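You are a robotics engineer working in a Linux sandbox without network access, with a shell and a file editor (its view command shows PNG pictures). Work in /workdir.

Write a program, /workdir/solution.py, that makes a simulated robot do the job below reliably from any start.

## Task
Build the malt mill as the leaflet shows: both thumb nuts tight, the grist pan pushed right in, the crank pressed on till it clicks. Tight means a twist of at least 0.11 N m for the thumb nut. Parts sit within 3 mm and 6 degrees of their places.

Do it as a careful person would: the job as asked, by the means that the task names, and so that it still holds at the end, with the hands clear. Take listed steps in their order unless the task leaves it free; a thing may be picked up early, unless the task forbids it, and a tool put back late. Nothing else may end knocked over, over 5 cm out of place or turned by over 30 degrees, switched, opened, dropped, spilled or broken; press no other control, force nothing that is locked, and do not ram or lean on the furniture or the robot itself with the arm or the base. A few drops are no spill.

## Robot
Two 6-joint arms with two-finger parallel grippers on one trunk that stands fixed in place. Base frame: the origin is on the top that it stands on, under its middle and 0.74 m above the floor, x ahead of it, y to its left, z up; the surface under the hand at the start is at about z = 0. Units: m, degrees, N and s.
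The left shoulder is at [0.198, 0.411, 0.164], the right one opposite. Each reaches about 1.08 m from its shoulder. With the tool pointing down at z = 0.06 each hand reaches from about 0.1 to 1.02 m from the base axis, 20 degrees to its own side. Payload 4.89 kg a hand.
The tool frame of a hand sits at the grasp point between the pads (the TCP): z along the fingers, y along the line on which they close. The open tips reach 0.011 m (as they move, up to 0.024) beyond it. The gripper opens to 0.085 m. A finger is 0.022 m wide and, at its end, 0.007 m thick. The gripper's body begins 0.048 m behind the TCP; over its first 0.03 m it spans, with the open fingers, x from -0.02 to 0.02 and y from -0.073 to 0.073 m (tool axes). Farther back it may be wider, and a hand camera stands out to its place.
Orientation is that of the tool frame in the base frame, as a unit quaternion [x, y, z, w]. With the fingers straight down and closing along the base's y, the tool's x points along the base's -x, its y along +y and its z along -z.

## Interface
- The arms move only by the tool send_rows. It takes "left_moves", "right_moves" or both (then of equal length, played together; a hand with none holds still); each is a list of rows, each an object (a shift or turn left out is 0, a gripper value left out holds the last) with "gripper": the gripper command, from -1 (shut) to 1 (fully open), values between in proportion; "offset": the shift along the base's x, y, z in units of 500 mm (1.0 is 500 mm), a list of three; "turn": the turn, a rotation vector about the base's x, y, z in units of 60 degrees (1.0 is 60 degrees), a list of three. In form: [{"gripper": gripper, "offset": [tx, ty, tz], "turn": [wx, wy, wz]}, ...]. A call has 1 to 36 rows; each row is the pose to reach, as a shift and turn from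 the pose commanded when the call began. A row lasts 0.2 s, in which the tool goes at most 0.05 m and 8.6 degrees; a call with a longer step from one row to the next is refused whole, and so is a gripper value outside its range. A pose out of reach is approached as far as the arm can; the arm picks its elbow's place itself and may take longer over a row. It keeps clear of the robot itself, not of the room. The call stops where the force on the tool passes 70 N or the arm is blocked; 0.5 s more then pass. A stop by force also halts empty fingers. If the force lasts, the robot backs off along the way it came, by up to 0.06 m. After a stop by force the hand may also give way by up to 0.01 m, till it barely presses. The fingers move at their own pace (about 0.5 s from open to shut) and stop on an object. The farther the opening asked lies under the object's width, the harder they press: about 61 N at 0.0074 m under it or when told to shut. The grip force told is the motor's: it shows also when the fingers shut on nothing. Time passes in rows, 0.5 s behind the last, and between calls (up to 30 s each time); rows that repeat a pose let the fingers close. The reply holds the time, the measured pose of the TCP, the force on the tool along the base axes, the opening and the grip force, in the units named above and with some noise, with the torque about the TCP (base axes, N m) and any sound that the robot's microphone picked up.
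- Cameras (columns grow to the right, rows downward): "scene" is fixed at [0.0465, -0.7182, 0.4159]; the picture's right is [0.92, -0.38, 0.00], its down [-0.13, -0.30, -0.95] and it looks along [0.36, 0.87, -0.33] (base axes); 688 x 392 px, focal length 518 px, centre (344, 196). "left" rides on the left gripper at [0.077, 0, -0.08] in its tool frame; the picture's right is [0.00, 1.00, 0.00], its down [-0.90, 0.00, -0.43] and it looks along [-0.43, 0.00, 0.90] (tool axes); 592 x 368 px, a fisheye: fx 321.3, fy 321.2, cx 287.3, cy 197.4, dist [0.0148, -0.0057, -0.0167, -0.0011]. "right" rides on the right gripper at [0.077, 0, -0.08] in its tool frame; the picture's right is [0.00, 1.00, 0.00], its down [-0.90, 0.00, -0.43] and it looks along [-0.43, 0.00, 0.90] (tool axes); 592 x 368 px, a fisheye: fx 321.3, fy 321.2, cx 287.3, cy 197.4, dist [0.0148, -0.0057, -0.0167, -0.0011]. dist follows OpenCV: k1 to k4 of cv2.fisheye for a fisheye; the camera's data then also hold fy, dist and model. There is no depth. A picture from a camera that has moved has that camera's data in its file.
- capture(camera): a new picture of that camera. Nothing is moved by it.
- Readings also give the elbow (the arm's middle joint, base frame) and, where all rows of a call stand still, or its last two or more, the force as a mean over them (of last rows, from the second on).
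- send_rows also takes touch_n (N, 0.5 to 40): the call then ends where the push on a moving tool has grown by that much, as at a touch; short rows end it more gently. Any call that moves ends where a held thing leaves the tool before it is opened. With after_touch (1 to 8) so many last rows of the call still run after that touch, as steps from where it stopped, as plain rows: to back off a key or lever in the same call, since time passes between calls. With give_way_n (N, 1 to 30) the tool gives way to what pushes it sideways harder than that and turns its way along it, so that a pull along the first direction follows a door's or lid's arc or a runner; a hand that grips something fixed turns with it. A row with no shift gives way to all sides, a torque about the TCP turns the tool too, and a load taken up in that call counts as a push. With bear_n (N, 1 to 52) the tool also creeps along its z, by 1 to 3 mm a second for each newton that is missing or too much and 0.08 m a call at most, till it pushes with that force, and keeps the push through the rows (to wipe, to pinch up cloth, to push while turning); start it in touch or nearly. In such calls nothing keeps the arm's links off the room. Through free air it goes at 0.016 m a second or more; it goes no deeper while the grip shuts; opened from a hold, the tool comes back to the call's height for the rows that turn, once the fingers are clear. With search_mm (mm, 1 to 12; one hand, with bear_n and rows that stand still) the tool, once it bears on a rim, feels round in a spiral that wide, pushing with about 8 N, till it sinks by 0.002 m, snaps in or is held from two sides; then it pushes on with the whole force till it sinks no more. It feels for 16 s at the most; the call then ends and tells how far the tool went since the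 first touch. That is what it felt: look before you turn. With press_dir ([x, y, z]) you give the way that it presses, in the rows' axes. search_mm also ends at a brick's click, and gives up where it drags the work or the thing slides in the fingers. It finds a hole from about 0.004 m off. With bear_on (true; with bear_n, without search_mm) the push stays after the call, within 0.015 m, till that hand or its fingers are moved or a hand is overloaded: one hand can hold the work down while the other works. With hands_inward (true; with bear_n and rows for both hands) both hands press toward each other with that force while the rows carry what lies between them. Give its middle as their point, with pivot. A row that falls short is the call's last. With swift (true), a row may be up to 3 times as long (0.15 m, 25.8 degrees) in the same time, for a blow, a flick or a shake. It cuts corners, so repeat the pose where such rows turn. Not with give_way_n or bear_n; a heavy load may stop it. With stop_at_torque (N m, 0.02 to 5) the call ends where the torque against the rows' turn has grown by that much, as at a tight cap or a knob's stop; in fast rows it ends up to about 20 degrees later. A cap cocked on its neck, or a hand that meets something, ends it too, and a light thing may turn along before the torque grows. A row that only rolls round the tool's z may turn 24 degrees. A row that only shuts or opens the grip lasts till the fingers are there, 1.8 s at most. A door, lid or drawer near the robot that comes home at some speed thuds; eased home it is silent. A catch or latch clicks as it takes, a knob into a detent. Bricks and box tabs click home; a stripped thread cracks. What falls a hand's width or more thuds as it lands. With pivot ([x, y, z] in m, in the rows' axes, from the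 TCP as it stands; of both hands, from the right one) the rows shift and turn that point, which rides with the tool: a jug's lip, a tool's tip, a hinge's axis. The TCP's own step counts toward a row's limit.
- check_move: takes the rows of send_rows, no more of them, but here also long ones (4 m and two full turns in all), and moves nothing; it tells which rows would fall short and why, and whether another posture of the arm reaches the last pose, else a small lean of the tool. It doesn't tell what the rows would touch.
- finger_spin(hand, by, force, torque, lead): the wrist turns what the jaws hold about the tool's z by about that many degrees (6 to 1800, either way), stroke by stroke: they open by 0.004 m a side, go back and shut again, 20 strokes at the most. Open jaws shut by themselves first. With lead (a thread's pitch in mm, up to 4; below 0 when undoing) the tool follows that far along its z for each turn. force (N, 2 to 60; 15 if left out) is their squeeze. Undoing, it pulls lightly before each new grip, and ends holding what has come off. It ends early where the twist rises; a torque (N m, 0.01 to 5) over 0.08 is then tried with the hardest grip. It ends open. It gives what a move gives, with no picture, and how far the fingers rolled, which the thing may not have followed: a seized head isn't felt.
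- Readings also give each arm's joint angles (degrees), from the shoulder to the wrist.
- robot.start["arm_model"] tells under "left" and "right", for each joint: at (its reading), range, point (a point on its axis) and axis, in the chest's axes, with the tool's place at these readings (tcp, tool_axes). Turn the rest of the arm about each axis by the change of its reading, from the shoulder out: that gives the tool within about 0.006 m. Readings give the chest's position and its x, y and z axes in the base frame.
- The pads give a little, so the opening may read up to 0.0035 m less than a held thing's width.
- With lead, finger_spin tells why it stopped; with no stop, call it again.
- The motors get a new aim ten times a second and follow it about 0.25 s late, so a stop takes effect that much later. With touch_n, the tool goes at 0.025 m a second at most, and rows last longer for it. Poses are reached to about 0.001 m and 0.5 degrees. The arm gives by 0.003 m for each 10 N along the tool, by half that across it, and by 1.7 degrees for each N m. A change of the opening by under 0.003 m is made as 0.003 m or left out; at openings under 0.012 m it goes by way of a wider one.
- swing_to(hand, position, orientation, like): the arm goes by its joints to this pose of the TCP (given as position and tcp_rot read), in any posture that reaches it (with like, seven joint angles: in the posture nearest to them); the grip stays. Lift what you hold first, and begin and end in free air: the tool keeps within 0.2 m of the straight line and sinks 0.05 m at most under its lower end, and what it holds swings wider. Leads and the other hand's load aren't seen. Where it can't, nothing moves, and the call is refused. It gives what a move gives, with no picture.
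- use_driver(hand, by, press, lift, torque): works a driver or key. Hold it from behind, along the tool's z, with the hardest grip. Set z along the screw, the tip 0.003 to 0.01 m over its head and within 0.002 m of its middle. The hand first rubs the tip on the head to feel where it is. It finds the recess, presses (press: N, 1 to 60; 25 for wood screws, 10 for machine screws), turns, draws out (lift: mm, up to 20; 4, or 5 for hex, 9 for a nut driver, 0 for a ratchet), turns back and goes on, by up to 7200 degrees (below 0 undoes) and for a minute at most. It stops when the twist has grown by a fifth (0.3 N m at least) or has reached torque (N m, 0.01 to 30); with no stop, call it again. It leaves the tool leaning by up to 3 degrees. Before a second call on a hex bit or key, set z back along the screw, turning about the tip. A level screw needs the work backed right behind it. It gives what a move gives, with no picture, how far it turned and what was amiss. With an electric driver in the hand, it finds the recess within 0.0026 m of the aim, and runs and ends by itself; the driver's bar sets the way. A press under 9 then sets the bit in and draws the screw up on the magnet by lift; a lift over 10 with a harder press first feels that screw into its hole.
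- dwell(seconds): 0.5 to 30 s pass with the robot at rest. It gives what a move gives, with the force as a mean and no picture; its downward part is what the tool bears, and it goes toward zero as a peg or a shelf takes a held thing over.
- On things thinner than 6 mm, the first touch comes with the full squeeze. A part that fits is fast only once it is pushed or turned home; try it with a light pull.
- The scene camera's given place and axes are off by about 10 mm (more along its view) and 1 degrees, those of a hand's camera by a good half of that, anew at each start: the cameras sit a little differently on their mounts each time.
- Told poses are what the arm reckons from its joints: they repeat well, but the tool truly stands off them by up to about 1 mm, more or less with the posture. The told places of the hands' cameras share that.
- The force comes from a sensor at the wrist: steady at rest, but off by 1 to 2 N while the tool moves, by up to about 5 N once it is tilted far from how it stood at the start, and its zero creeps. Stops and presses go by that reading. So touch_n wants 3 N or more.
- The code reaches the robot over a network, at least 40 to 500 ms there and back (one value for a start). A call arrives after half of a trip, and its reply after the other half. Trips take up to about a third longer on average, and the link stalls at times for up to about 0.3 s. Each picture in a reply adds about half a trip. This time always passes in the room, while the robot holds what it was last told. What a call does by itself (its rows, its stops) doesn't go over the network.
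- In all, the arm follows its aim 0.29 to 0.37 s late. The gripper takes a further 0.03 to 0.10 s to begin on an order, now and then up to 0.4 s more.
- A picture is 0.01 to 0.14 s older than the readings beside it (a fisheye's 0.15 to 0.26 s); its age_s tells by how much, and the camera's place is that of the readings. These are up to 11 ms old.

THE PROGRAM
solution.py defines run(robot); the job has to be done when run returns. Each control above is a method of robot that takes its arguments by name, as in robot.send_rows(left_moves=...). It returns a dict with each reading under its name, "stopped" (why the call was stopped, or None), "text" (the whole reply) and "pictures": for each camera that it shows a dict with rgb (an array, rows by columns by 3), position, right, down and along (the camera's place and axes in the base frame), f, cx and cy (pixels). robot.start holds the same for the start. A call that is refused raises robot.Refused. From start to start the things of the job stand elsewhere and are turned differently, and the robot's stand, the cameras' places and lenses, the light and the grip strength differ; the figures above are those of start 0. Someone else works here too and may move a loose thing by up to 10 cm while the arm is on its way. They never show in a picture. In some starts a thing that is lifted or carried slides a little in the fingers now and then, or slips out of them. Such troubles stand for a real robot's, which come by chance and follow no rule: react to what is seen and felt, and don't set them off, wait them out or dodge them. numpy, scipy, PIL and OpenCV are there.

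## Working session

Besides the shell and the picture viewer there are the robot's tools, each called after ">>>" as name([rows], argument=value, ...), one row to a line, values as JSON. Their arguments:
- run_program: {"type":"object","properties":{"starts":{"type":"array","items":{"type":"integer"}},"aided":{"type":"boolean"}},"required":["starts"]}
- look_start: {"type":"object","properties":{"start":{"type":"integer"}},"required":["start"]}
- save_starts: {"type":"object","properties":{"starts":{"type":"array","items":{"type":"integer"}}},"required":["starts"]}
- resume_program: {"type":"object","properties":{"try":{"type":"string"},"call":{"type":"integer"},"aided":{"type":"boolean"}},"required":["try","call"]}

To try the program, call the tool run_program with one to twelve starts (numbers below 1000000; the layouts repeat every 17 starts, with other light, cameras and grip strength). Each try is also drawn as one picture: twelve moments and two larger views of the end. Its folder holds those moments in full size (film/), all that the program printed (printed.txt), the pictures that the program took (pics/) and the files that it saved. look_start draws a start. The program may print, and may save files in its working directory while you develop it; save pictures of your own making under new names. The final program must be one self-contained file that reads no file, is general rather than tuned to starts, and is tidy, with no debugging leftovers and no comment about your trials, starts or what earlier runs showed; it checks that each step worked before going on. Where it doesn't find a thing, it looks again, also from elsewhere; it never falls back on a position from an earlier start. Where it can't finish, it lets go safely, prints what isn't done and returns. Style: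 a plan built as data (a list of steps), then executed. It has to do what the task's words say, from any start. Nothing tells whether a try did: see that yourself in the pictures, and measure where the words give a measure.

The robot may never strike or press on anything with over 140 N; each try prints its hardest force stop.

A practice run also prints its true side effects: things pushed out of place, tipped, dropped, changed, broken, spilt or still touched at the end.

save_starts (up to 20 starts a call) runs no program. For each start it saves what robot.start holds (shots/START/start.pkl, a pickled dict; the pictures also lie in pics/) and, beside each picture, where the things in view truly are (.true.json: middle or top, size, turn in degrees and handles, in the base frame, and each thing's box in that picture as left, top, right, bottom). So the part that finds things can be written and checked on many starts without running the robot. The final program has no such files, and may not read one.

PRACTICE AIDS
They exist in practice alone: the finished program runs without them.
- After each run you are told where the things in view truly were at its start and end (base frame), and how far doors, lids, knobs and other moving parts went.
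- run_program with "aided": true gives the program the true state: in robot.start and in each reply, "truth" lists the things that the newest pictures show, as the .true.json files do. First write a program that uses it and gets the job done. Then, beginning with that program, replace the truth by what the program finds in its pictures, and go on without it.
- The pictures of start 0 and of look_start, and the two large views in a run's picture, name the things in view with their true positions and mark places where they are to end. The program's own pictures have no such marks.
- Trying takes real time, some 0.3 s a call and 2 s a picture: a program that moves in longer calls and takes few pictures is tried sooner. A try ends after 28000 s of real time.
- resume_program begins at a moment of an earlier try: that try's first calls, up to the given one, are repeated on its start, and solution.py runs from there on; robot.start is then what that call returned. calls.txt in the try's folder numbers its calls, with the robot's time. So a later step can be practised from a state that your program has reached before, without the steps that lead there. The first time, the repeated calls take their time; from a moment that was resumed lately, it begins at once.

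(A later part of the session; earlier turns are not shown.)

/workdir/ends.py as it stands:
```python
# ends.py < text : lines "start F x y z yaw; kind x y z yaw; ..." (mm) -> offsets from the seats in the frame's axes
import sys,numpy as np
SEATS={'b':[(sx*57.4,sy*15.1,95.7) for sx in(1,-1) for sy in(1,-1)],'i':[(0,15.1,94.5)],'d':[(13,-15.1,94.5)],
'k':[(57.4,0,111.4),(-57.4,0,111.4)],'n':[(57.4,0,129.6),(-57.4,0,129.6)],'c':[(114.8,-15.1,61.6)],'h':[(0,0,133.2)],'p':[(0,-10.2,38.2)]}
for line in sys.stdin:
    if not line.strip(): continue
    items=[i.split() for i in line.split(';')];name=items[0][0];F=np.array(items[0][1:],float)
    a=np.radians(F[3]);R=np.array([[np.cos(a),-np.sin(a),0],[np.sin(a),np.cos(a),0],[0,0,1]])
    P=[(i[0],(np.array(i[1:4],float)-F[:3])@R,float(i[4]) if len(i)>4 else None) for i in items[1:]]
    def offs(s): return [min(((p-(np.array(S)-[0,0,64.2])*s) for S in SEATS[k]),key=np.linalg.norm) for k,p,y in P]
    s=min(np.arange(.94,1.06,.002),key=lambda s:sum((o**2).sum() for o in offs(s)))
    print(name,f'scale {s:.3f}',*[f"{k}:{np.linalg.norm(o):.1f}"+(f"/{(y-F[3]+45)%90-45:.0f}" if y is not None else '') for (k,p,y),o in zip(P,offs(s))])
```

>>> run_program(starts=[120,121,122,123,124,125,126,127,128,129])

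```text
start 120: the program ran to its end; ended at 1772 s after 561 calls; force stops 0; side effects: none; picture: runs/049_start120/film.png
truly, at the start (base frame, m): mill frame middle [0.351, -0.082, 0.062], turned -124.0 degrees; bronze bearing middle [0.251, 0.062, 0.014], turned 6.0 degrees; bronze bearing middle [0.205, -0.12, 0.014], turned 7.0 degrees; bronze bearing middle [0.287, 0.182, 0.014], turned 146.0 degrees; bronze bearing middle [0.134, -0.093, 0.014], turned -135.0 degrees; drive roller middle [0.303, -0.311, 0.018], turned 0.0 degrees; idle roller middle [0.373, -0.299, 0.018], turned 180.0 degrees; keeper bar middle [0.494, 0.249, 0.007], turned -153.0 degrees; keeper bar middle [0.047, 0.263, 0.007], turned 20.0 degrees; malt hopper middle [0.476, 0.096, 0.049], turned -85.0 degrees; grist pan middle [0.249, 0.313, 0.018], turned -40.0 degrees; thumb nut middle [0.126, -0.236, 0.005], turned -159.0 degrees; thumb nut middle [0.039, -0.174, 0.005], turned -99.0 degrees; mill crank middle [0.287, -0.454, 0.008], turned -10.0 degrees; leaflet middle [0.587, -0.427, 0.14], turned -90.0 degrees; roller cradle middle [0.338, -0.299, 0.003], turned -90.0 degrees
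truly, at the end (base frame, m): mill frame middle [0.351, -0.082, 0.062], turned -124.0 degrees; bronze bearing middle [0.305, -0.122, 0.094], turned 56.0 degrees; bronze bearing middle [0.371, -0.024, 0.094], turned 56.0 degrees; drive roller middle [0.331, -0.084, 0.094], turned 146.0 degrees; idle roller middle [0.364, -0.09, 0.094], turned -34.0 degrees; keeper bar middle [0.383, -0.033, 0.111], turned -125.0 degrees; keeper bar middle [0.318, -0.131, 0.111], turned -124.0 degrees; malt hopper middle [0.352, -0.081, 0.133], turned -124.0 degrees; grist pan middle [0.342, -0.074, 0.036], turned -124.0 degrees; thumb nut middle [0.383, -0.033, 0.13], turned -58.0 degrees; thumb nut middle [0.318, -0.13, 0.13], turned -61.0 degrees; mill crank middle [0.272, -0.171, 0.06], turned 136.0 degrees; leaflet middle [0.587, -0.427, 0.14], turned -90.0 degrees
front right bearing: a part slipped out of the fingers
grist pan into the frame's mouth: a part slipped out of the fingers
The malt mill is built.

start 121: the program ran to its end; ended at 1566 s after 561 calls; force stops 0; side effects: none; picture: runs/049_start121/film.png
truly, at the start (base frame, m): mill frame middle [0.49, 0.113, 0.064], turned 178.0 degrees; bronze bearing middle [0.103, 0.113, 0.016], turned -10.0 degrees; bronze bearing middle [0.191, -0.005, 0.016], turned 129.0 degrees; bronze bearing middle [0.246, 0.21, 0.016], turned -149.0 degrees; bronze bearing middle [0.278, -0.058, 0.016], turned 81.0 degrees; drive roller middle [0.396, -0.139, 0.02], turned 22.0 degrees; idle roller middle [0.453, -0.103, 0.02], turned 22.0 degrees; keeper bar middle [0.25, 0.53, 0.01], turned 103.0 degrees; keeper bar middle [0.317, 0.299, 0.01], turned -135.0 degrees; malt hopper middle [0.331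, 0.117, 0.051], turned 10.0 degrees; grist pan middle [0.529, 0.345, 0.02], turned 158.0 degrees; thumb nut middle [0.199, -0.101, 0.008], turned 60.0 degrees; thumb nut middle [0.276, -0.203, 0.008], turned 79.0 degrees; mill crank middle [0.135, -0.196, 0.01], turned 33.0 degrees; leaflet middle [0.632, -0.24, 0.143], turned -90.0 degrees; roller cradle middle [0.423, -0.115, 0.005], turned -69.0 degrees
truly, at the end (base frame, m): mill frame middle [0.493, 0.112, 0.064], turned 179.0 degrees; bronze bearing middle [0.551, 0.127, 0.095], turned -1.0 degrees; bronze bearing middle [0.435, 0.128, 0.095], turned 179.0 degrees; drive roller middle [0.482, 0.127, 0.095], turned 89.0 degrees; idle roller middle [0.492, 0.097, 0.095], turned -91.0 degrees; keeper bar middle [0.435, 0.114, 0.111], turned -1.0 degrees; malt hopper middle [0.492, 0.111, 0.133], turned -1.0 degrees; grist pan middle [0.493, 0.123, 0.038], turned 179.0 degrees; thumb nut middle [0.435, 0.114, 0.13], turned 46.0 degrees; mill crank middle [0.378, 0.129, 0.062], turned 84.0 degrees
hopper: a part slipped out of the fingers
The malt mill is built.

start 122: the program ran to its end; ended at 1620 s after 545 calls; force stops 0; side effects: none; picture: runs/049_start122/film.png
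truly, at the start (base frame, m): mill frame middle [0.175, -0.01, 0.063], turned -81.0 degrees; bronze bearing middle [0.407, 0.102, 0.014], turned 31.0 degrees; bronze bearing middle [0.088, 0.186, 0.014], turned 67.0 degrees; bronze bearing middle [0.276, 0.126, 0.014], turned 4.0 degrees; bronze bearing middle [0.315, 0.378, 0.014], turned -136.0 degrees; drive roller middle [0.366, -0.1, 0.018], turned 0.0 degrees; idle roller middle [0.437, -0.087, 0.018], turned 180.0 degrees; keeper bar middle [0.45, 0.045, 0.007], turned 22.0 degrees; keeper bar middle [0.299, 0.266, 0.007], turned 150.0 degrees; malt hopper middle [0.428, 0.241, 0.049], turned 152.0 degrees; grist pan middle [0.405, 0.446, 0.018], turned 18.0 degrees; thumb nut middle [0.117, -0.177, 0.005], turned -147.0 degrees; thumb nut middle [0.227, -0.175, 0.005], turned 84.0 degrees; mill crank middle [0.262, -0.306, 0.008], turned 40.0 degrees; leaflet middle [0.62, -0.323, 0.126], turned -92.0 degrees; roller cradle middle [0.402, -0.087, 0.002], turned -90.0 degrees
truly, at the end (base frame, m): mill frame middle [0.189, -0.045, 0.063], turned -43.0 degrees; bronze bearing middle [0.223, -0.097, 0.095], turned -42.0 degrees; bronze bearing middle [0.244, -0.074, 0.095], turned -42.0 degrees; drive roller middle [0.187, -0.064, 0.095], turned -132.0 degrees; idle roller middle [0.2, -0.034, 0.095], turned 48.0 degrees; keeper bar middle [0.145, -0.005, 0.112], turned -44.0 degrees; keeper bar middle [0.233, -0.085, 0.112], turned 138.0 degrees; malt hopper middle [0.189, -0.044, 0.135], turned 138.0 degrees; grist pan middle [0.182, -0.053, 0.036], turned -43.0 degrees; thumb nut middle [0.145, -0.005, 0.131], turned 152.0 degrees; thumb nut middle [0.233, -0.085, 0.131], turned -35.0 degrees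; mill crank middle [0.266, -0.136, 0.061], turned -144.0 degrees
The malt mill is built.

start 123: the program ran to its end; ended at 1548 s after 506 calls; force stops 0; side effects: none; picture: runs/049_start123/film.png
truly, at the start (base frame, m): mill frame middle [0.356, 0.003, 0.055], turned -88.0 degrees; bronze bearing middle [0.075, 0.288, 0.007], turned 21.0 degrees; bronze bearing middle [0.251, 0.116, 0.007], turned 123.0 degrees; bronze bearing middle [0.246, 0.218, 0.007], turned 114.0 degrees; bronze bearing middle [0.233, -0.079, 0.007], turned -13.0 degrees; drive roller middle [0.414, -0.246, 0.011], turned -1.0 degrees; idle roller middle [0.484, -0.234, 0.011], turned 179.0 degrees; keeper bar middle [0.188, 0.035, 0.001], turned -171.0 degrees; keeper bar middle [0.333, 0.266, 0.001], turned -91.0 degrees; malt hopper middle [0.531, 0.145, 0.042], turned -125.0 degrees; grist pan middle [0.368, 0.436, 0.011], turned -94.0 degrees; thumb nut middle [0.151, -0.103, -0.001], turned 25.0 degrees; thumb nut middle [0.321, -0.15, -0.001], turned -18.0 degrees; mill crank middle [0.276, -0.33, 0.001], turned -16.0 degrees; leaflet middle [0.656, -0.267, 0.132], turned -91.0 degrees; roller cradle middle [0.449, -0.234, -0.004], turned -91.0 degrees
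truly, at the end (base frame, m): mill frame middle [0.362, 0.003, 0.055], turned -111.0 degrees; bronze bearing middle [0.327, -0.046, 0.087], turned -111.0 degrees; bronze bearing middle [0.397, 0.052, 0.087], turned 69.0 degrees; drive roller middle [0.343, -0.003, 0.087], turned 159.0 degrees; idle roller middle [0.377, -0.003, 0.087], turned -21.0 degrees; keeper bar middle [0.341, -0.052, 0.103], turned -111.0 degrees; keeper bar middle [0.383, 0.058, 0.103], turned -111.0 degrees; malt hopper middle [0.362, 0.003, 0.126], turned -111.0 degrees; grist pan middle [0.352, 0.006, 0.029], turned -111.0 degrees; thumb nut middle [0.383, 0.058, 0.122], turned -74.0 degrees; thumb nut middle [0.341, -0.051, 0.122], turned 169.0 degrees; mill crank middle [0.306, -0.101, 0.053], turned 148.0 degrees
right thumb nut: the frame seems to have been moved
The malt mill is built.

start 124: the program ran to its end; ended at 1749 s after 609 calls; force stops 0; side effects: none; picture: runs/049_start124/film.png
truly, at the start (base frame, m): mill frame middle [0.223, 0.113, 0.055], turned 13.0 degrees; bronze bearing middle [0.081, 0.047, 0.008], turned -28.0 degrees; bronze bearing middle [0.202, 0.247, 0.008], turned 165.0 degrees; bronze bearing middle [0.079, 0.216, 0.008], turned 121.0 degrees; bronze bearing middle [0.151, 0.371, 0.008], turned 145.0 degrees; drive roller middle [0.35, -0.088, 0.012], turned 35.0 degrees; idle roller middle [0.399, -0.039, 0.012], turned -145.0 degrees; keeper bar middle [0.485, 0.189, 0.002], turned -114.0 degrees; keeper bar middle [0.197, 0.38, 0.002], turned -5.0 degrees; malt hopper middle [0.422, 0.329, 0.042], turned -81.0 degrees; grist pan middle [0.257, 0.54, 0.012], turned -98.0 degrees; thumb nut middle [0.209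, -0.145, 0.0], turned -84.0 degrees; thumb nut middle [0.164, -0.141, 0.0], turned 56.0 degrees; mill crank middle [0.247, -0.27, 0.002], turned -28.0 degrees; leaflet middle [0.607, -0.157, 0.135], turned -83.0 degrees; roller cradle middle [0.371, -0.059, -0.003], turned -55.0 degrees
truly, at the end (base frame, m): mill frame middle [0.215, 0.117, 0.055], turned 8.0 degrees; bronze bearing middle [0.274, 0.11, 0.086], turned 8.0 degrees; drive roller middle [0.229, 0.104, 0.086], turned -82.0 degrees; keeper bar middle [0.272, 0.126, 0.102], turned -172.0 degrees; malt hopper middle [0.215, 0.117, 0.124], turned -171.0 degrees; grist pan middle [0.216, 0.107, 0.029], turned 8.0 degrees; thumb nut middle [0.272, 0.125, 0.121], turned 142.0 degrees; mill crank middle [0.33, 0.122, 0.053], turned 99.0 degrees
front left bearing: the right arm met something
left keeper bar: a part slipped out of the fingers
The malt mill is built.

start 125: the program ran to its end; ended at 1977 s after 588 calls; force stops 0; side effects: none; picture: runs/049_start125/film.png
truly, at the start (base frame, m): mill frame middle [0.274, -0.03, 0.056], turned -77.0 degrees; bronze bearing middle [0.099, -0.011, 0.008], turned -91.0 degrees; bronze bearing middle [0.091, 0.107, 0.008], turned 126.0 degrees; bronze bearing middle [0.337, 0.189, 0.008], turned 149.0 degrees; bronze bearing middle [0.162, -0.048, 0.008], turned -112.0 degrees; drive roller middle [0.431, -0.225, 0.012], turned -18.0 degrees; idle roller middle [0.499, -0.234, 0.012], turned 162.0 degrees; keeper bar middle [0.306, 0.3, 0.002], turned -61.0 degrees; keeper bar middle [0.515, 0.003, 0.002], turned 47.0 degrees; malt hopper middle [0.255, 0.175, 0.043], turned 8.0 degrees; grist pan middle [0.589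, 0.324, 0.012], turned -91.0 degrees; thumb nut middle [0.186, -0.229, 0.0], turned 30.0 degrees; thumb nut middle [0.312, -0.285, 0.0], turned 125.0 degrees; mill crank middle [0.213, -0.302, 0.003], turned 4.0 degrees; leaflet middle [0.666, -0.301, 0.123], turned -88.0 degrees; roller cradle middle [0.467, -0.224, -0.003], turned -108.0 degrees
truly, at the end (base frame, m): mill frame middle [0.277, -0.03, 0.056], turned -64.0 degrees; bronze bearing middle [0.238, 0.014, 0.086], turned -63.0 degrees; bronze bearing middle [0.265, 0.027, 0.086], turned -63.0 degrees; bronze bearing middle [0.289, -0.088, 0.086], turned -63.0 degrees; bronze bearing middle [0.316, -0.075, 0.086], turned 116.0 degrees; drive roller middle [0.269, -0.048, 0.086], turned -153.0 degrees; idle roller middle [0.291, -0.024, 0.086], turned 27.0 degrees; keeper bar middle [0.303, -0.082, 0.102], turned -63.0 degrees; keeper bar middle [0.251, 0.021, 0.102], turned 117.0 degrees; malt hopper middle [0.277, -0.03, 0.125], turned -64.0 degrees; grist pan middle [0.268, -0.034, 0.03], turned -64.0 degrees; thumb nut middle [0.302, -0.081, 0.121], turned -169.0 degrees; mill crank middle [0.315, -0.14, 0.054], turned -161.0 degrees
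front left bearing: it doesn't go in
idle roller: the idle roller sits off its place
The malt mill is built.

start 126: the program ran to its end; ended at 2594 s after 804 calls; force stops 0; side effects: none; picture: runs/049_start126/film.png
truly, at the start (base frame, m): mill frame middle [0.093, -0.141, 0.055], turned 91.0 degrees; bronze bearing middle [0.237, -0.196, 0.009], turned 132.0 degrees; bronze bearing middle [0.38, -0.068, 0.009], turned -132.0 degrees; bronze bearing middle [0.173, 0.019, 0.009], turned 57.0 degrees; bronze bearing middle [0.227, -0.135, 0.009], turned 43.0 degrees; drive roller middle [0.318, -0.324, 0.012], turned 23.0 degrees; idle roller middle [0.374, -0.286, 0.012], turned -157.0 degrees; keeper bar middle [0.271, 0.247, 0.003], turned 130.0 degrees; keeper bar middle [0.33, -0.128, 0.003], turned -158.0 degrees; malt hopper middle [0.37, 0.045, 0.042], turned -74.0 degrees; grist pan middle [0.498, 0.224, 0.013], turned -43.0 degrees; thumb nut middle [0.153, -0.291, 0.001], turned -18.0 degrees; thumb nut middle [0.042, -0.288, 0.001], turned 32.0 degrees; mill crank middle [0.254, -0.529, 0.003], turned 21.0 degrees; leaflet middle [0.558, -0.365, 0.132], turned -84.0 degrees
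truly, at the end (base frame, m): mill frame middle [0.191, -0.12, 0.055], turned 93.0 degrees; bronze bearing middle [0.208, -0.174, 0.085], turned 93.0 degrees; bronze bearing middle [0.173, -0.065, 0.085], turned -87.0 degrees; drive roller middle [0.205, -0.108, 0.085], turned 3.0 degrees; idle roller middle [0.176, -0.121, 0.085], turned -177.0 degrees; keeper bar middle [0.194, -0.176, 0.1], turned 93.0 degrees; keeper bar middle [0.188, -0.064, 0.1], turned 95.0 degrees; malt hopper middle [0.191, -0.12, 0.122], turned -87.0 degrees; grist pan middle [0.201, -0.118, 0.029], turned 92.0 degrees; thumb nut middle [0.188, -0.064, 0.119], turned -133.0 degrees; thumb nut middle [0.194, -0.175, 0.119], turned 122.0 degrees; mill crank middle [0.2, -0.008, 0.053], turned -1.0 degrees
rear left bearing: a part slipped out of the fingers
rear left bearing: the keeper bar seems to have been moved
front left bearing: a part slipped out of the fingers
front left bearing: the pan seems to have been moved
front right bearing: the pan seems to have been moved
front right bearing: a part slipped out of the fingers
left thumb nut: a part slipped out of the fingers
right thumb nut: the fingers didn't close on the thumb nut as they should
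right thumb nut: the thumb nut isn't where it was seen
The malt mill is built.

start 127: the program ran to its end; ended at 1519 s after 516 calls; force stops 0; side effects: none; picture: runs/049_start127/film.png
truly, at the start (base frame, m): mill frame middle [0.372, -0.132, 0.063], turned -166.0 degrees; bronze bearing middle [0.223, 0.12, 0.013], turned 143.0 degrees; bronze bearing middle [0.507, -0.159, 0.013], turned 68.0 degrees; bronze bearing middle [0.115, 0.158, 0.013], turned 163.0 degrees; bronze bearing middle [0.55, 0.095, 0.013], turned -16.0 degrees; drive roller middle [0.386, -0.418, 0.017], turned 19.0 degrees; idle roller middle [0.448, -0.382, 0.017], turned -161.0 degrees; keeper bar middle [0.063, -0.109, 0.007], turned 157.0 degrees; keeper bar middle [0.064, 0.085, 0.007], turned -90.0 degrees; malt hopper middle [0.441, 0.038, 0.049], turned -97.0 degrees; grist pan middle [0.332, 0.256, 0.017], turned -30.0 degrees; thumb nut middle [0.214, -0.148, 0.005], turned 136.0 degrees; thumb nut middle [0.187, -0.353, 0.005], turned -8.0 degrees; mill crank middle [0.286, -0.543, 0.007], turned -3.0 degrees; leaflet middle [0.643, -0.487, 0.137], turned -92.0 degrees; roller cradle middle [0.415, -0.393, 0.002], turned -71.0 degrees
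truly, at the end (base frame, m): mill frame middle [0.373, -0.133, 0.063], turned -167.0 degrees; bronze bearing middle [0.427, -0.104, 0.095], turned 13.0 degrees; drive roller middle [0.357, -0.12, 0.095], turned 103.0 degrees; idle roller middle [0.377, -0.148, 0.095], turned -77.0 degrees; keeper bar middle [0.431, -0.118, 0.112], turned -167.0 degrees; keeper bar middle [0.315, -0.146, 0.112], turned -167.0 degrees; malt hopper middle [0.374, -0.132, 0.135], turned -166.0 degrees; grist pan middle [0.37, -0.122, 0.035], turned -167.0 degrees; thumb nut middle [0.431, -0.119, 0.131], turned -73.0 degrees; thumb nut middle [0.315, -0.146, 0.131], turned 159.0 degrees; mill crank middle [0.253, -0.145, 0.061], turned 102.0 degrees; leaflet middle [0.643, -0.487, 0.137], turned -92.0 degrees
The malt mill is built.

start 128: the program ran to its end; ended at 1913 s after 609 calls; force stops 0; side effects: none; picture: runs/049_start128/film.png
truly, at the start (base frame, m): mill frame middle [0.263, -0.158, 0.063], turned -86.0 degrees; bronze bearing middle [0.07, 0.049, 0.015], turned -74.0 degrees; bronze bearing middle [0.3, -0.014, 0.015], turned -126.0 degrees; bronze bearing middle [0.244, 0.068, 0.015], turned -121.0 degrees; bronze bearing middle [0.188, 0.018, 0.015], turned -125.0 degrees; drive roller middle [0.285, -0.397, 0.019], turned 11.0 degrees; idle roller middle [0.349, -0.37, 0.019], turned -169.0 degrees; keeper bar middle [0.362, 0.284, 0.009], turned 21.0 degrees; keeper bar middle [0.169, 0.196, 0.009], turned -132.0 degrees; malt hopper middle [0.41, -0.013, 0.05], turned -175.0 degrees; grist pan middle [0.366, 0.152, 0.019], turned -139.0 degrees; thumb nut middle [0.163, -0.346, 0.007], turned -22.0 degrees; thumb nut middle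 [0.151, -0.301, 0.007], turned 172.0 degrees; mill crank middle [0.165, -0.503, 0.009], turned -25.0 degrees; leaflet middle [0.528, -0.414, 0.138], turned -84.0 degrees
truly, at the end (base frame, m): mill frame middle [0.263, -0.157, 0.063], turned -100.0 degrees; bronze bearing middle [0.238, -0.211, 0.094], turned -100.0 degrees; bronze bearing middle [0.259, -0.098, 0.094], turned -100.0 degrees; bronze bearing middle [0.289, -0.103, 0.094], turned -100.0 degrees; drive roller middle [0.246, -0.167, 0.094], turned 170.0 degrees; idle roller middle [0.278, -0.161, 0.094], turned -10.0 degrees; keeper bar middle [0.273, -0.101, 0.11], turned -102.0 degrees; malt hopper middle [0.263, -0.158, 0.133], turned -100.0 degrees; grist pan middle [0.253, -0.155, 0.037], turned -100.0 degrees; thumb nut middle [0.273, -0.1, 0.129], turned 76.0 degrees; mill crank middle [0.227, -0.268, 0.061], turned 142.0 degrees; leaflet middle [0.528, -0.414, 0.138], turned -84.0 degrees
left thumb nut: the fingers didn't close on the thumb nut as they should
left thumb nut: the thumb nut isn't where it was seen
The malt mill is built.

start 129: the program ran to its end; ended at 1960 s after 579 calls; force stops 0; side effects: none; picture: runs/049_start129/film.png
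truly, at the start (base frame, m): mill frame middle [0.205, 0.108, 0.06], turned -25.0 degrees; bronze bearing middle [0.041, 0.107, 0.012], turned 92.0 degrees; bronze bearing middle [0.216, -0.05, 0.012], turned 99.0 degrees; bronze bearing middle [0.192, 0.289, 0.012], turned -146.0 degrees; bronze bearing middle [0.077, 0.295, 0.012], turned -12.0 degrees; drive roller middle [0.341, -0.097, 0.015], turned -17.0 degrees; idle roller middle [0.41, -0.106, 0.015], turned 163.0 degrees; keeper bar middle [0.485, 0.317, 0.005], turned -176.0 degrees; keeper bar middle [0.215, 0.445, 0.005], turned 115.0 degrees; malt hopper middle [0.395, 0.167, 0.047], turned -80.0 degrees; grist pan middle [0.356, 0.423, 0.016], turned -126.0 degrees; thumb nut middle [0.149, -0.079, 0.003], turned 13.0 degrees; thumb nut middle [0.254, -0.094, 0.003], turned 36.0 degrees; mill crank middle [0.25, -0.27, 0.006], turned 39.0 degrees; leaflet middle [0.594, -0.187, 0.136], turned -87.0 degrees; roller cradle middle [0.377, -0.095, 0.0], turned -107.0 degrees
truly, at the end (base frame, m): mill frame middle [0.2, 0.11, 0.06], turned -15.0 degrees; bronze bearing middle [0.139, 0.111, 0.092], turned -16.0 degrees; bronze bearing middle [0.148, 0.14, 0.092], turned 164.0 degrees; bronze bearing middle [0.26, 0.109, 0.092], turned 165.0 degrees; bronze bearing middle [0.252, 0.079, 0.092], turned -16.0 degrees; drive roller middle [0.207, 0.092, 0.092], turned -106.0 degrees; idle roller middle [0.204, 0.125, 0.092], turned 75.0 degrees; keeper bar middle [0.143, 0.125, 0.108], turned 163.0 degrees; keeper bar middle [0.256, 0.094, 0.108], turned -15.0 degrees; malt hopper middle [0.2, 0.11, 0.131], turned -15.0 degrees; grist pan middle [0.197, 0.1, 0.033], turned -15.0 degrees; thumb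 nut middle [0.144, 0.125, 0.127], turned 43.0 degrees; thumb nut middle [0.256, 0.094, 0.127], turned 101.0 degrees; mill crank middle [0.308, 0.063, 0.058], turned -108.0 degrees
left thumb nut: the thumb nut seems to have been moved
left thumb nut: the thumb nut isn't where it was seen
grist pan into the frame's mouth: the frame seems to have been moved
grist pan into the frame's mouth: the mill frame wasn't found again
The malt mill is built.
```

```bash
cd /workdir; cmp solution.py final_v15.py && python3 ends.py <<'EOF'
120 351 -82 62 -124; b 305 -122 94 56; b 371 -24 94 56; d 331 -84 94 146; i 364 -90 94 -34; k 383 -33 111 -125; k 318 -131 111 -124; h 352 -81 133 -124; p 342 -74 36 -124; n 383 -33 130; n 318 -130 130; c 272 -171 60
121 493 112 64 179; b 551 127 95 -1; b 435 128 95 179; d 482 127 95 89; i 492 97 95 -91; k 435 114 111 -1; h 492 111 133 -1; p 493 123 38 179; n 435 114 130; c 378 129 62
122 189 -45 63 -43; b 223 -97 95 -42; b 244 -74 95 -42; d 187 -64 95 -132; i 200 -34 95 48; k 145 -5 112 -44; k 233 -85 112 138; h 189 -44 135 138; p 182 -53 36 -43; n 145 -5 131; n 233 -85 131; c 266 -136 61
123 362 3 55 -111; b 327 -46 87 -111; b 397 52 87 69; d 343 -3 87 159; i 377 -3 87 -21; k 341 -52 103 -111; k 383 58 103 -111; h 362 3 126 -111; p 352 6 29 -111; n 383 58 122; n 341 -51 122; c 306 -101 53
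124 215 117 55 8; b 274 110 86 8; d 229 104 86 -82; k 272 126 102 -172; h 215 117 124 -171; p 216 107 29 8; n 272 125 121; c 330 122 53
125 277 -30 56 -64; b 238 14 86 -63; b 265 27 86 -63; b 289 -88 86 -63; b 316 -75 86 116; d 269 -48 86 -153; i 291 -24 86 27; k 303 -82 102 -63; k 251 21 102 117; h 277 -30 125 -64; p 268 -34 30 -64; n 302 -81 121; c 315 -140 54
126 191 -120 55 93; b 208 -174 85 93; b 173 -65 85 -87; d 205 -108 85 3; i 176 -121 85 -177; k 194 -176 100 93; k 188 -64 100 95; h 191 -120 122 -87; p 201 -118 29 92; n 188 -64 119; n 194 -175 119; c 200 -8 53
127 373 -133 63 -167; b 427 -104 95 13; d 357 -120 95 103; i 377 -148 95 -77; k 431 -118 112 -167; k 315 -146 112 -167; h 374 -132 135 -166; p 370 -122 35 -167; n 431 -119 131; n 315 -146 131; c 253 -145 61
128 263 -157 63 -100; b 238 -211 94 -100; b 259 -98 94 -100; b 289 -103 94 -100; d 246 -167 94 170; i 278 -161 94 -10; k 273 -101 110 -102; h 263 -158 133 -100; p 253 -155 37 -100; n 273 -100 129; c 227 -268 61
129 200 110 60 -15; b 139 111 92 -16; b 148 140 92 164; b 260 109 92 165; b 252 79 92 -16; d 207 92 92 -106; i 204 125 92 75; k 143 125 108 163; k 256 94 108 -15; h 200 110 131 -15; p 197 100 33 -15; n 144 125 127; n 256 94 127; c 308 63 58
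EOF
ls runs/049_start128; grep -ci "snap" runs/049*/calls.txt; grep -ci "crack\|thud" runs/049*/calls.txt | tr '\n' ' '; tail -3 runs/049_start128/calls.txt | cut -c1-250
```

```text
120 scale 1.030 b:0.5/0 b:0.6/0 d:1.0/0 i:1.1/0 k:1.1/-1 k:0.4/0 h:1.4/0 p:2.3/0 n:1.2 n:1.2 c:0.8
121 scale 1.006 b:1.1/0 b:0.9/0 d:1.9/0 i:0.9/0 k:1.1/0 h:1.5/0 p:0.8/0 n:1.0 c:0.7
122 scale 1.036 b:1.3/1 b:1.1/1 d:2.1/1 i:0.8/1 k:0.8/-1 k:0.8/1 h:1.1/1 p:0.3/0 n:0.8 n:0.8 c:1.8
123 scale 1.022 b:0.5/0 b:0.5/0 d:1.4/0 i:1.3/0 k:0.3/0 k:0.3/0 h:0.5/0 p:1.0/0 n:0.3 n:0.8 c:0.8
124 scale 0.998 b:0.5/0 d:1.2/0 k:1.1/0 h:0.1/1 p:0.4/0 n:0.8 c:4.1
125 scale 0.994 b:1.6/1 b:1.6/1 b:1.4/1 b:1.4/0 d:0.3/1 i:0.8/1 k:1.5/1 k:1.4/1 h:0.4/0 p:0.5/0 n:0.3 c:1.8
126 scale 0.970 b:1.1/0 b:0.7/0 d:1.5/0 i:0.8/0 k:0.9/0 k:0.9/2 h:0.1/0 p:1.7/-1 n:0.7 n:0.8 c:0.6
127 scale 1.040 b:1.0/0 d:1.1/0 i:0.7/0 k:1.6/0 k:0.5/0 h:1.4/1 p:1.3/0 n:0.6 n:0.5 c:0.8
128 scale 1.004 b:0.6/0 b:1.2/0 b:1.2/0 d:0.7/0 i:1.5/0 k:0.8/-2 h:1.2/0 p:0.3/0 n:0.4 c:1.2
129 scale 1.020 b:0.9/-1 b:0.6/-1 b:0.9/0 b:1.1/-1 d:2.1/-1 i:1.1/0 k:0.5/-2 k:1.0/0 h:0.6/0 p:0.6/0 n:0.6 n:1.1 c:2.2
calls.txt
film
film.png
pics
printed.txt
solution.py
runs/049_start120/calls.txt:0
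runs/049_start121/calls.txt:0
runs/049_start122/calls.txt:0
runs/049_start123/calls.txt:0
runs/049_start124/calls.txt:0
runs/049_start125/calls.txt:0
runs/049_start126/calls.txt:0
runs/049_start127/calls.txt:0
runs/049_start128/calls.txt:0
runs/049_start129/calls.txt:0
runs/049_start120/calls.txt:0 runs/049_start121/calls.txt:0 runs/049_start122/calls.txt:0 runs/049_start123/calls.txt:0 runs/049_start124/calls.txt:0 runs/049_start125/calls.txt:0 runs/049_start126/calls.txt:0 runs/049_start127/calls.txt:0 runs/049_start128/calls.txt:0 runs/049_start129/calls.txt:0 607 1899.9 s capture
608 1908.8 s send_rows
609 1913.2 s send_rows
```

View /workdir/runs/049_start128/film.png

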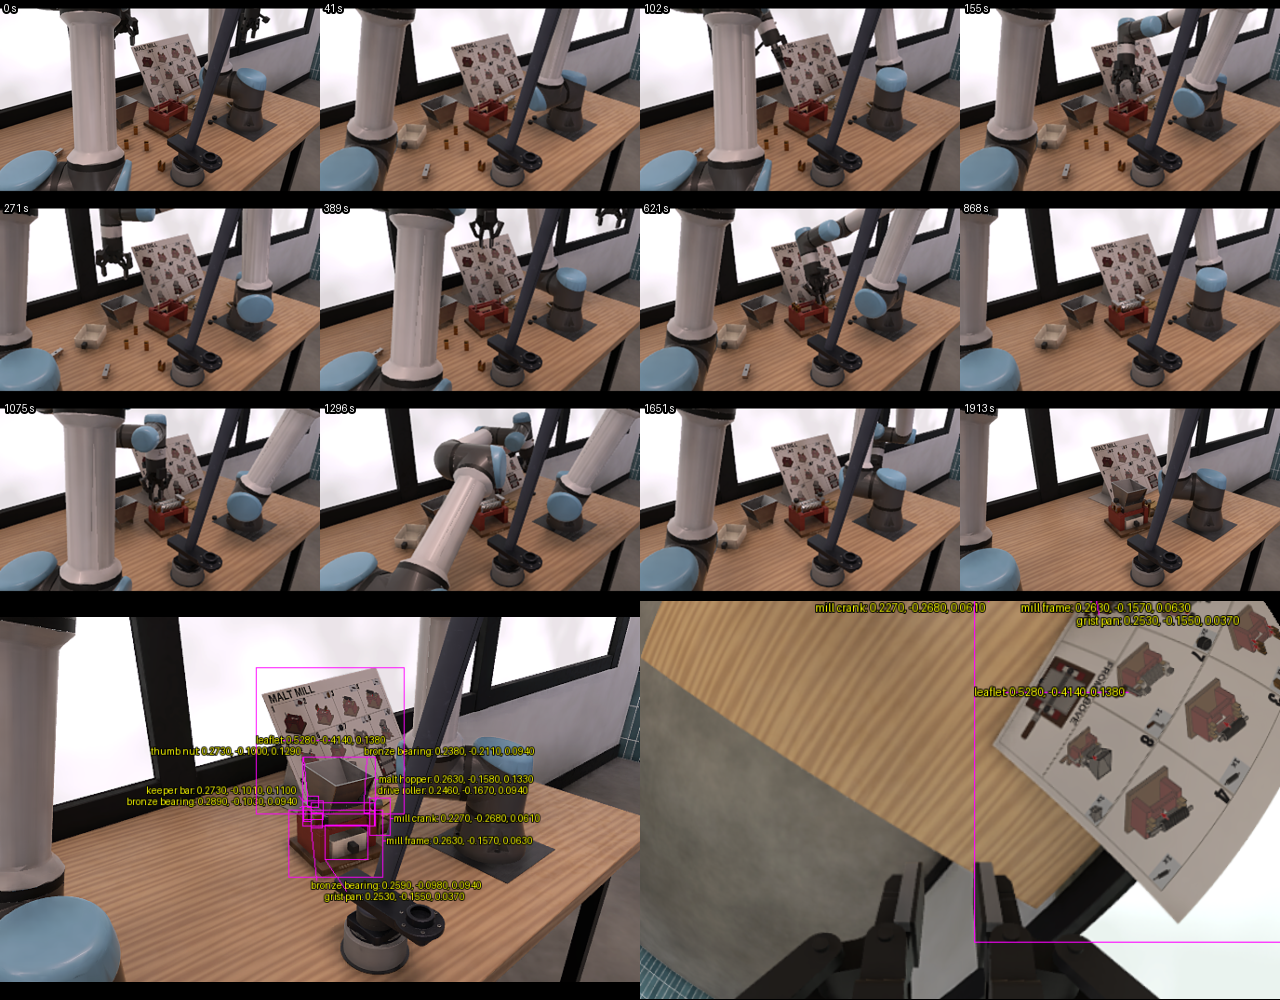

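```bash
cd /workdir && cat swing.py | head -40; echo ----; cat crankfit.py | head -40; echo ----; sed -n 1,60p off.py; ls runs/049_start124/pics | tail -24 | tr '\n' ' '; ls runs/049_start124/film; python3 - <<'EOF'
import numpy as np
for n,F,c in [(124,(215,117,55,8),(330,122,53)),(129,(200,110,60,-15),(308,63,58)),(125,(277,-30,56,-64),(315,-140,54)),(122,(189,-45,63,-43),(266,-136,61))]:
    a=np.radians(F[3]);R=np.array([[np.cos(a),-np.sin(a),0],[np.sin(a),np.cos(a),0],[0,0,1]])
    print(n,((np.array(c)-F[:3])@R).round(1))
EOF
```

```text
# swing.py RUN..: how far the crank hangs off the vertical at the end
import sys,pickle,numpy as np,glob
for run in sorted(sum([glob.glob(f'/workdir/runs/{a}*') for a in sys.argv[1:]],[])):
    try: D=pickle.load(open(run+'/log.pkl','rb'))
    except Exception: continue
    out=None
    for e in D['log']:
        T={t['name']:t for t in e['truth'] or []}
        if all(k in T for k in('mill frame','mill crank','drive roller')) and e['tag'][:4] in('hopp','gris'):
            a=np.radians(T['mill frame']['yaw']);y=np.array([-np.sin(a),np.cos(a),0]);d=(np.array(T['mill crank']['centre'])-T['drive roller']['centre'])
            out=f"{d@y*1e3:.1f}mm {np.degrees(np.arctan2(d@y,-d[2])):.1f}deg",T['mill crank']
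    if out: print(run[-11:],out[0],end=' | ')
print(out[1])
----
# crank: angle at which it was pressed on against the angle at which it rests
import sys,re; sys.path.insert(0,'/workdir')
from off import *
R=[]
for run in sorted(sum([glob.glob(f'/workdir/runs/{a}*') for a in sys.argv[1:]],[])):
    D=pickle.load(open(run+'/log.pkl','rb'))
    idx=[i for i,e in enumerate(D['log']) if 'crank' in e['job']['mounted']]
    if not idx: continue
    e=D['log'][idx[0]-1];h=e['cam'];tool=shift(e['state'][h+'_position']);tool[:3,:3]=Rotation.from_quat(e['state'][h+'_tcp_rot']).as_matrix()
    a=show(inv(e['job']['frame'][1])@tool@e['job']['held'][h][1])[3]
    D,rig,V=load(run+'/log.pkl',idx);b=rig.bench;out=[]
    for i in idx:
        restore(b,rig,D['log'][i]['job']);c=b.placed(b.mounted['crank']);oth=[x for x in b.things() if x.kind!='crank']+rig.loads()
        if np.linalg.norm(V[i].eye-c.middle)>.26 or tally(c,[V[i]],oth)[1]<90: continue
        f=fit(c,[V[i]],play(c.pose,(1,1.5,.3),(15,0,0)),oth);s=support(f,[V[i]],oth)
        if s>.35: out.append(show(inv(c.pose)@f.pose)[3])
        if len(out)>3: break
    p=re.findall(r'# pressed \d+ (\S+)',open(run+'/trace.txt').read());F=re.findall(r"'bear_n': (\d+), 'press_dir': \[[^]]*0.0\]}.*snap",open(run+'/trace.txt').read())
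    R.append((round(a),run[-11:].replace('start',''),np.round(out,1).tolist(),p,F))
for r in sorted(R): print(*r)
----
# offline helpers: exec the sources, load logs, draw overlays
import sys,pickle,time,glob,json
for f in sorted(glob.glob('/workdir/src/*.py')): exec(compile(open(f).read(),f,'exec'))
exec(open('/workdir/dev_log.py').read())
sys.path.insert(0,'/workdir')
from tools import wr,tile
def load(path,which=None):
    if not path.endswith('.pkl'): path=f'/workdir/runs/{path}/log.pkl'
    D=pickle.load(open(path,'rb'))
    class R: start=D['start']
    bench=Bench();rig=Rig(R,bench);V=[]
    for i,e in enumerate(D['log']):
        if which is not None and i not in which: V.append(None);continue
        pic=dict(e['pic'])
        if 'png' in pic: pic['rgb']=cv2.imdecode(np.frombuffer(pic['png'],np.uint8),1)
        if 'job' in e: restore(bench,rig,e['job'])
        rig.state.update(e['state']);rig.call=lambda c,**k:dict(pictures={e['cam']:pic})
        v=rig.capture(e['cam']);v.tag=e['tag'];v.hand=e['cam'];v.e=e;v.read=rig.tool(e['cam']);V.append(v)
    if 'end' in D: restore(bench,rig,D['end'])
    for h,m in D.get('mounts',{}).items(): rig.mounts[h].error=m
    return D,rig,V
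def all_truth(D,upto=None):
    T={}
    for tr in [D['start'].get('truth') or []]+[e['truth'] or [] for e in D['log'][:upto]]:
        for t in tr:
            T[(t['name'],tuple(np.round(np.array(t['centre'][:2])/.004)))]=t
    return list(T.values())
def overlay(view,bodies,z=3,pad=12,reach=1.5,raw=False,others=()):
    E=[Outline(b,view,[o for o in bodies if o is not b]+list(others)) for b in bodies]
    px=np.vstack([e.pixels for e in E])
    if not len(px): return np.zeros((10,10,3),np.uint8)
    lo=np.maximum(px.min(0)-pad,0).astype(int); hi=(px.max(0)+pad).astype(int)
    im=view.image[lo[1]:hi[1],lo[0]:hi[0]]
    if z>20: z=z/max(im.shape[:2])
    im=cv2.resize(im,None,fx=z,fy=z,interpolation=cv2.INTER_CUBIC); im=(255*(np.clip(im,0,255)/255)**.75).astype(np.uint8)
    if raw: return im
    for e in E:
        o,c=e.nearest(reach)
        for p,oo,cc in zip(e.pixels,o,c):
            q=((p-lo+.5)*z-.5)*16
            cv2.circle(im,(int(q[0]),int(q[1])),14,(0,255,0) if cc>.3 and abs(oo)<.7 else (0,80,255),-1,cv2.LINE_AA,4)
    return im
body_of=_body
def at_pic(run,i):
    D=pickle.load(open(f'/workdir/runs/{run}/log.pkl','rb'))
    class R: start=D['start']
    job=Job(R);restore(job.bench,job.rig,D['end']);e=D['log'][i] if isinstance(i,int) else D[i[0]][i[1]]
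    restore(job.bench,job.rig,e.get('job',e));job.rig.state.update(e['state']);job.D=D
    return job
def put(rig,hand,q):
    T=rig.arms[hand].tool(q)[0];rig.state[hand+'_joint angles']=np.insert(np.ravel(q),2,0);rig.state[hand+'_position']=T[:3,3];rig.state[hand+'_tcp_rot']=Rotation.from_matrix(T[:3,:3]).as_quat()
def why(rig,hand,q,gap=None,load=None):
    q=np.atleast_2d(q)
    if np.isnan(q).any(): return 'NaN'
    c,r=rig.arm_spheres(hand,q,loaded_hand(rig.gap(hand) if gap is None else gap,load));c,r=c[0,SHOULDER:],r[SHOULDER:]
    o={'self':(rig.off_itself(hand,q,load)[0],0),'table':((c[:,2]-r-rig.bench.table).min(),0),'wall':((rig.bench.off_wall(c)-r).min(),0)}
    for k,b in enumerate(rig.bench.things()+rig.plates): g=b.clearance(c,r);o[f'{b.kind}{k}']=(g.min(),g.argmin()+SHOULDER)
    return f'q{q[0].round().astype(int).tolist()} '+' '.join(f'{k}:{v[0]*1e3:.0f}@{v[1]}' for k,v in o.items() if v[0]<.025)
637_right.json 637_right.png 639_right.json 639_right.png 645_right.json 645_right.png 647_right.json 647_right.png 649_right.json 649_right.png 651_right.json 651_right.png 653_right.json 653_right.png 656_right.json 656_right.png 657_right.json 657_right.png 664_right.json 664_right.png 667_right.json 667_right.png 669_right.json 669_right.png 00_0s.png
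01_47s.png
02_109s.png
03_150s.png
04_276s.png
05_389s.png
06_609s.png
07_837s.png
08_1058s.png
09_1261s.png
10_1566s.png
11_1749s.png
124 [114.6 -11.1  -2. ]
129 [116.5 -17.4  -2. ]
125 [115.5 -14.1  -2. ]
122 [118.4 -14.   -2. ]
```

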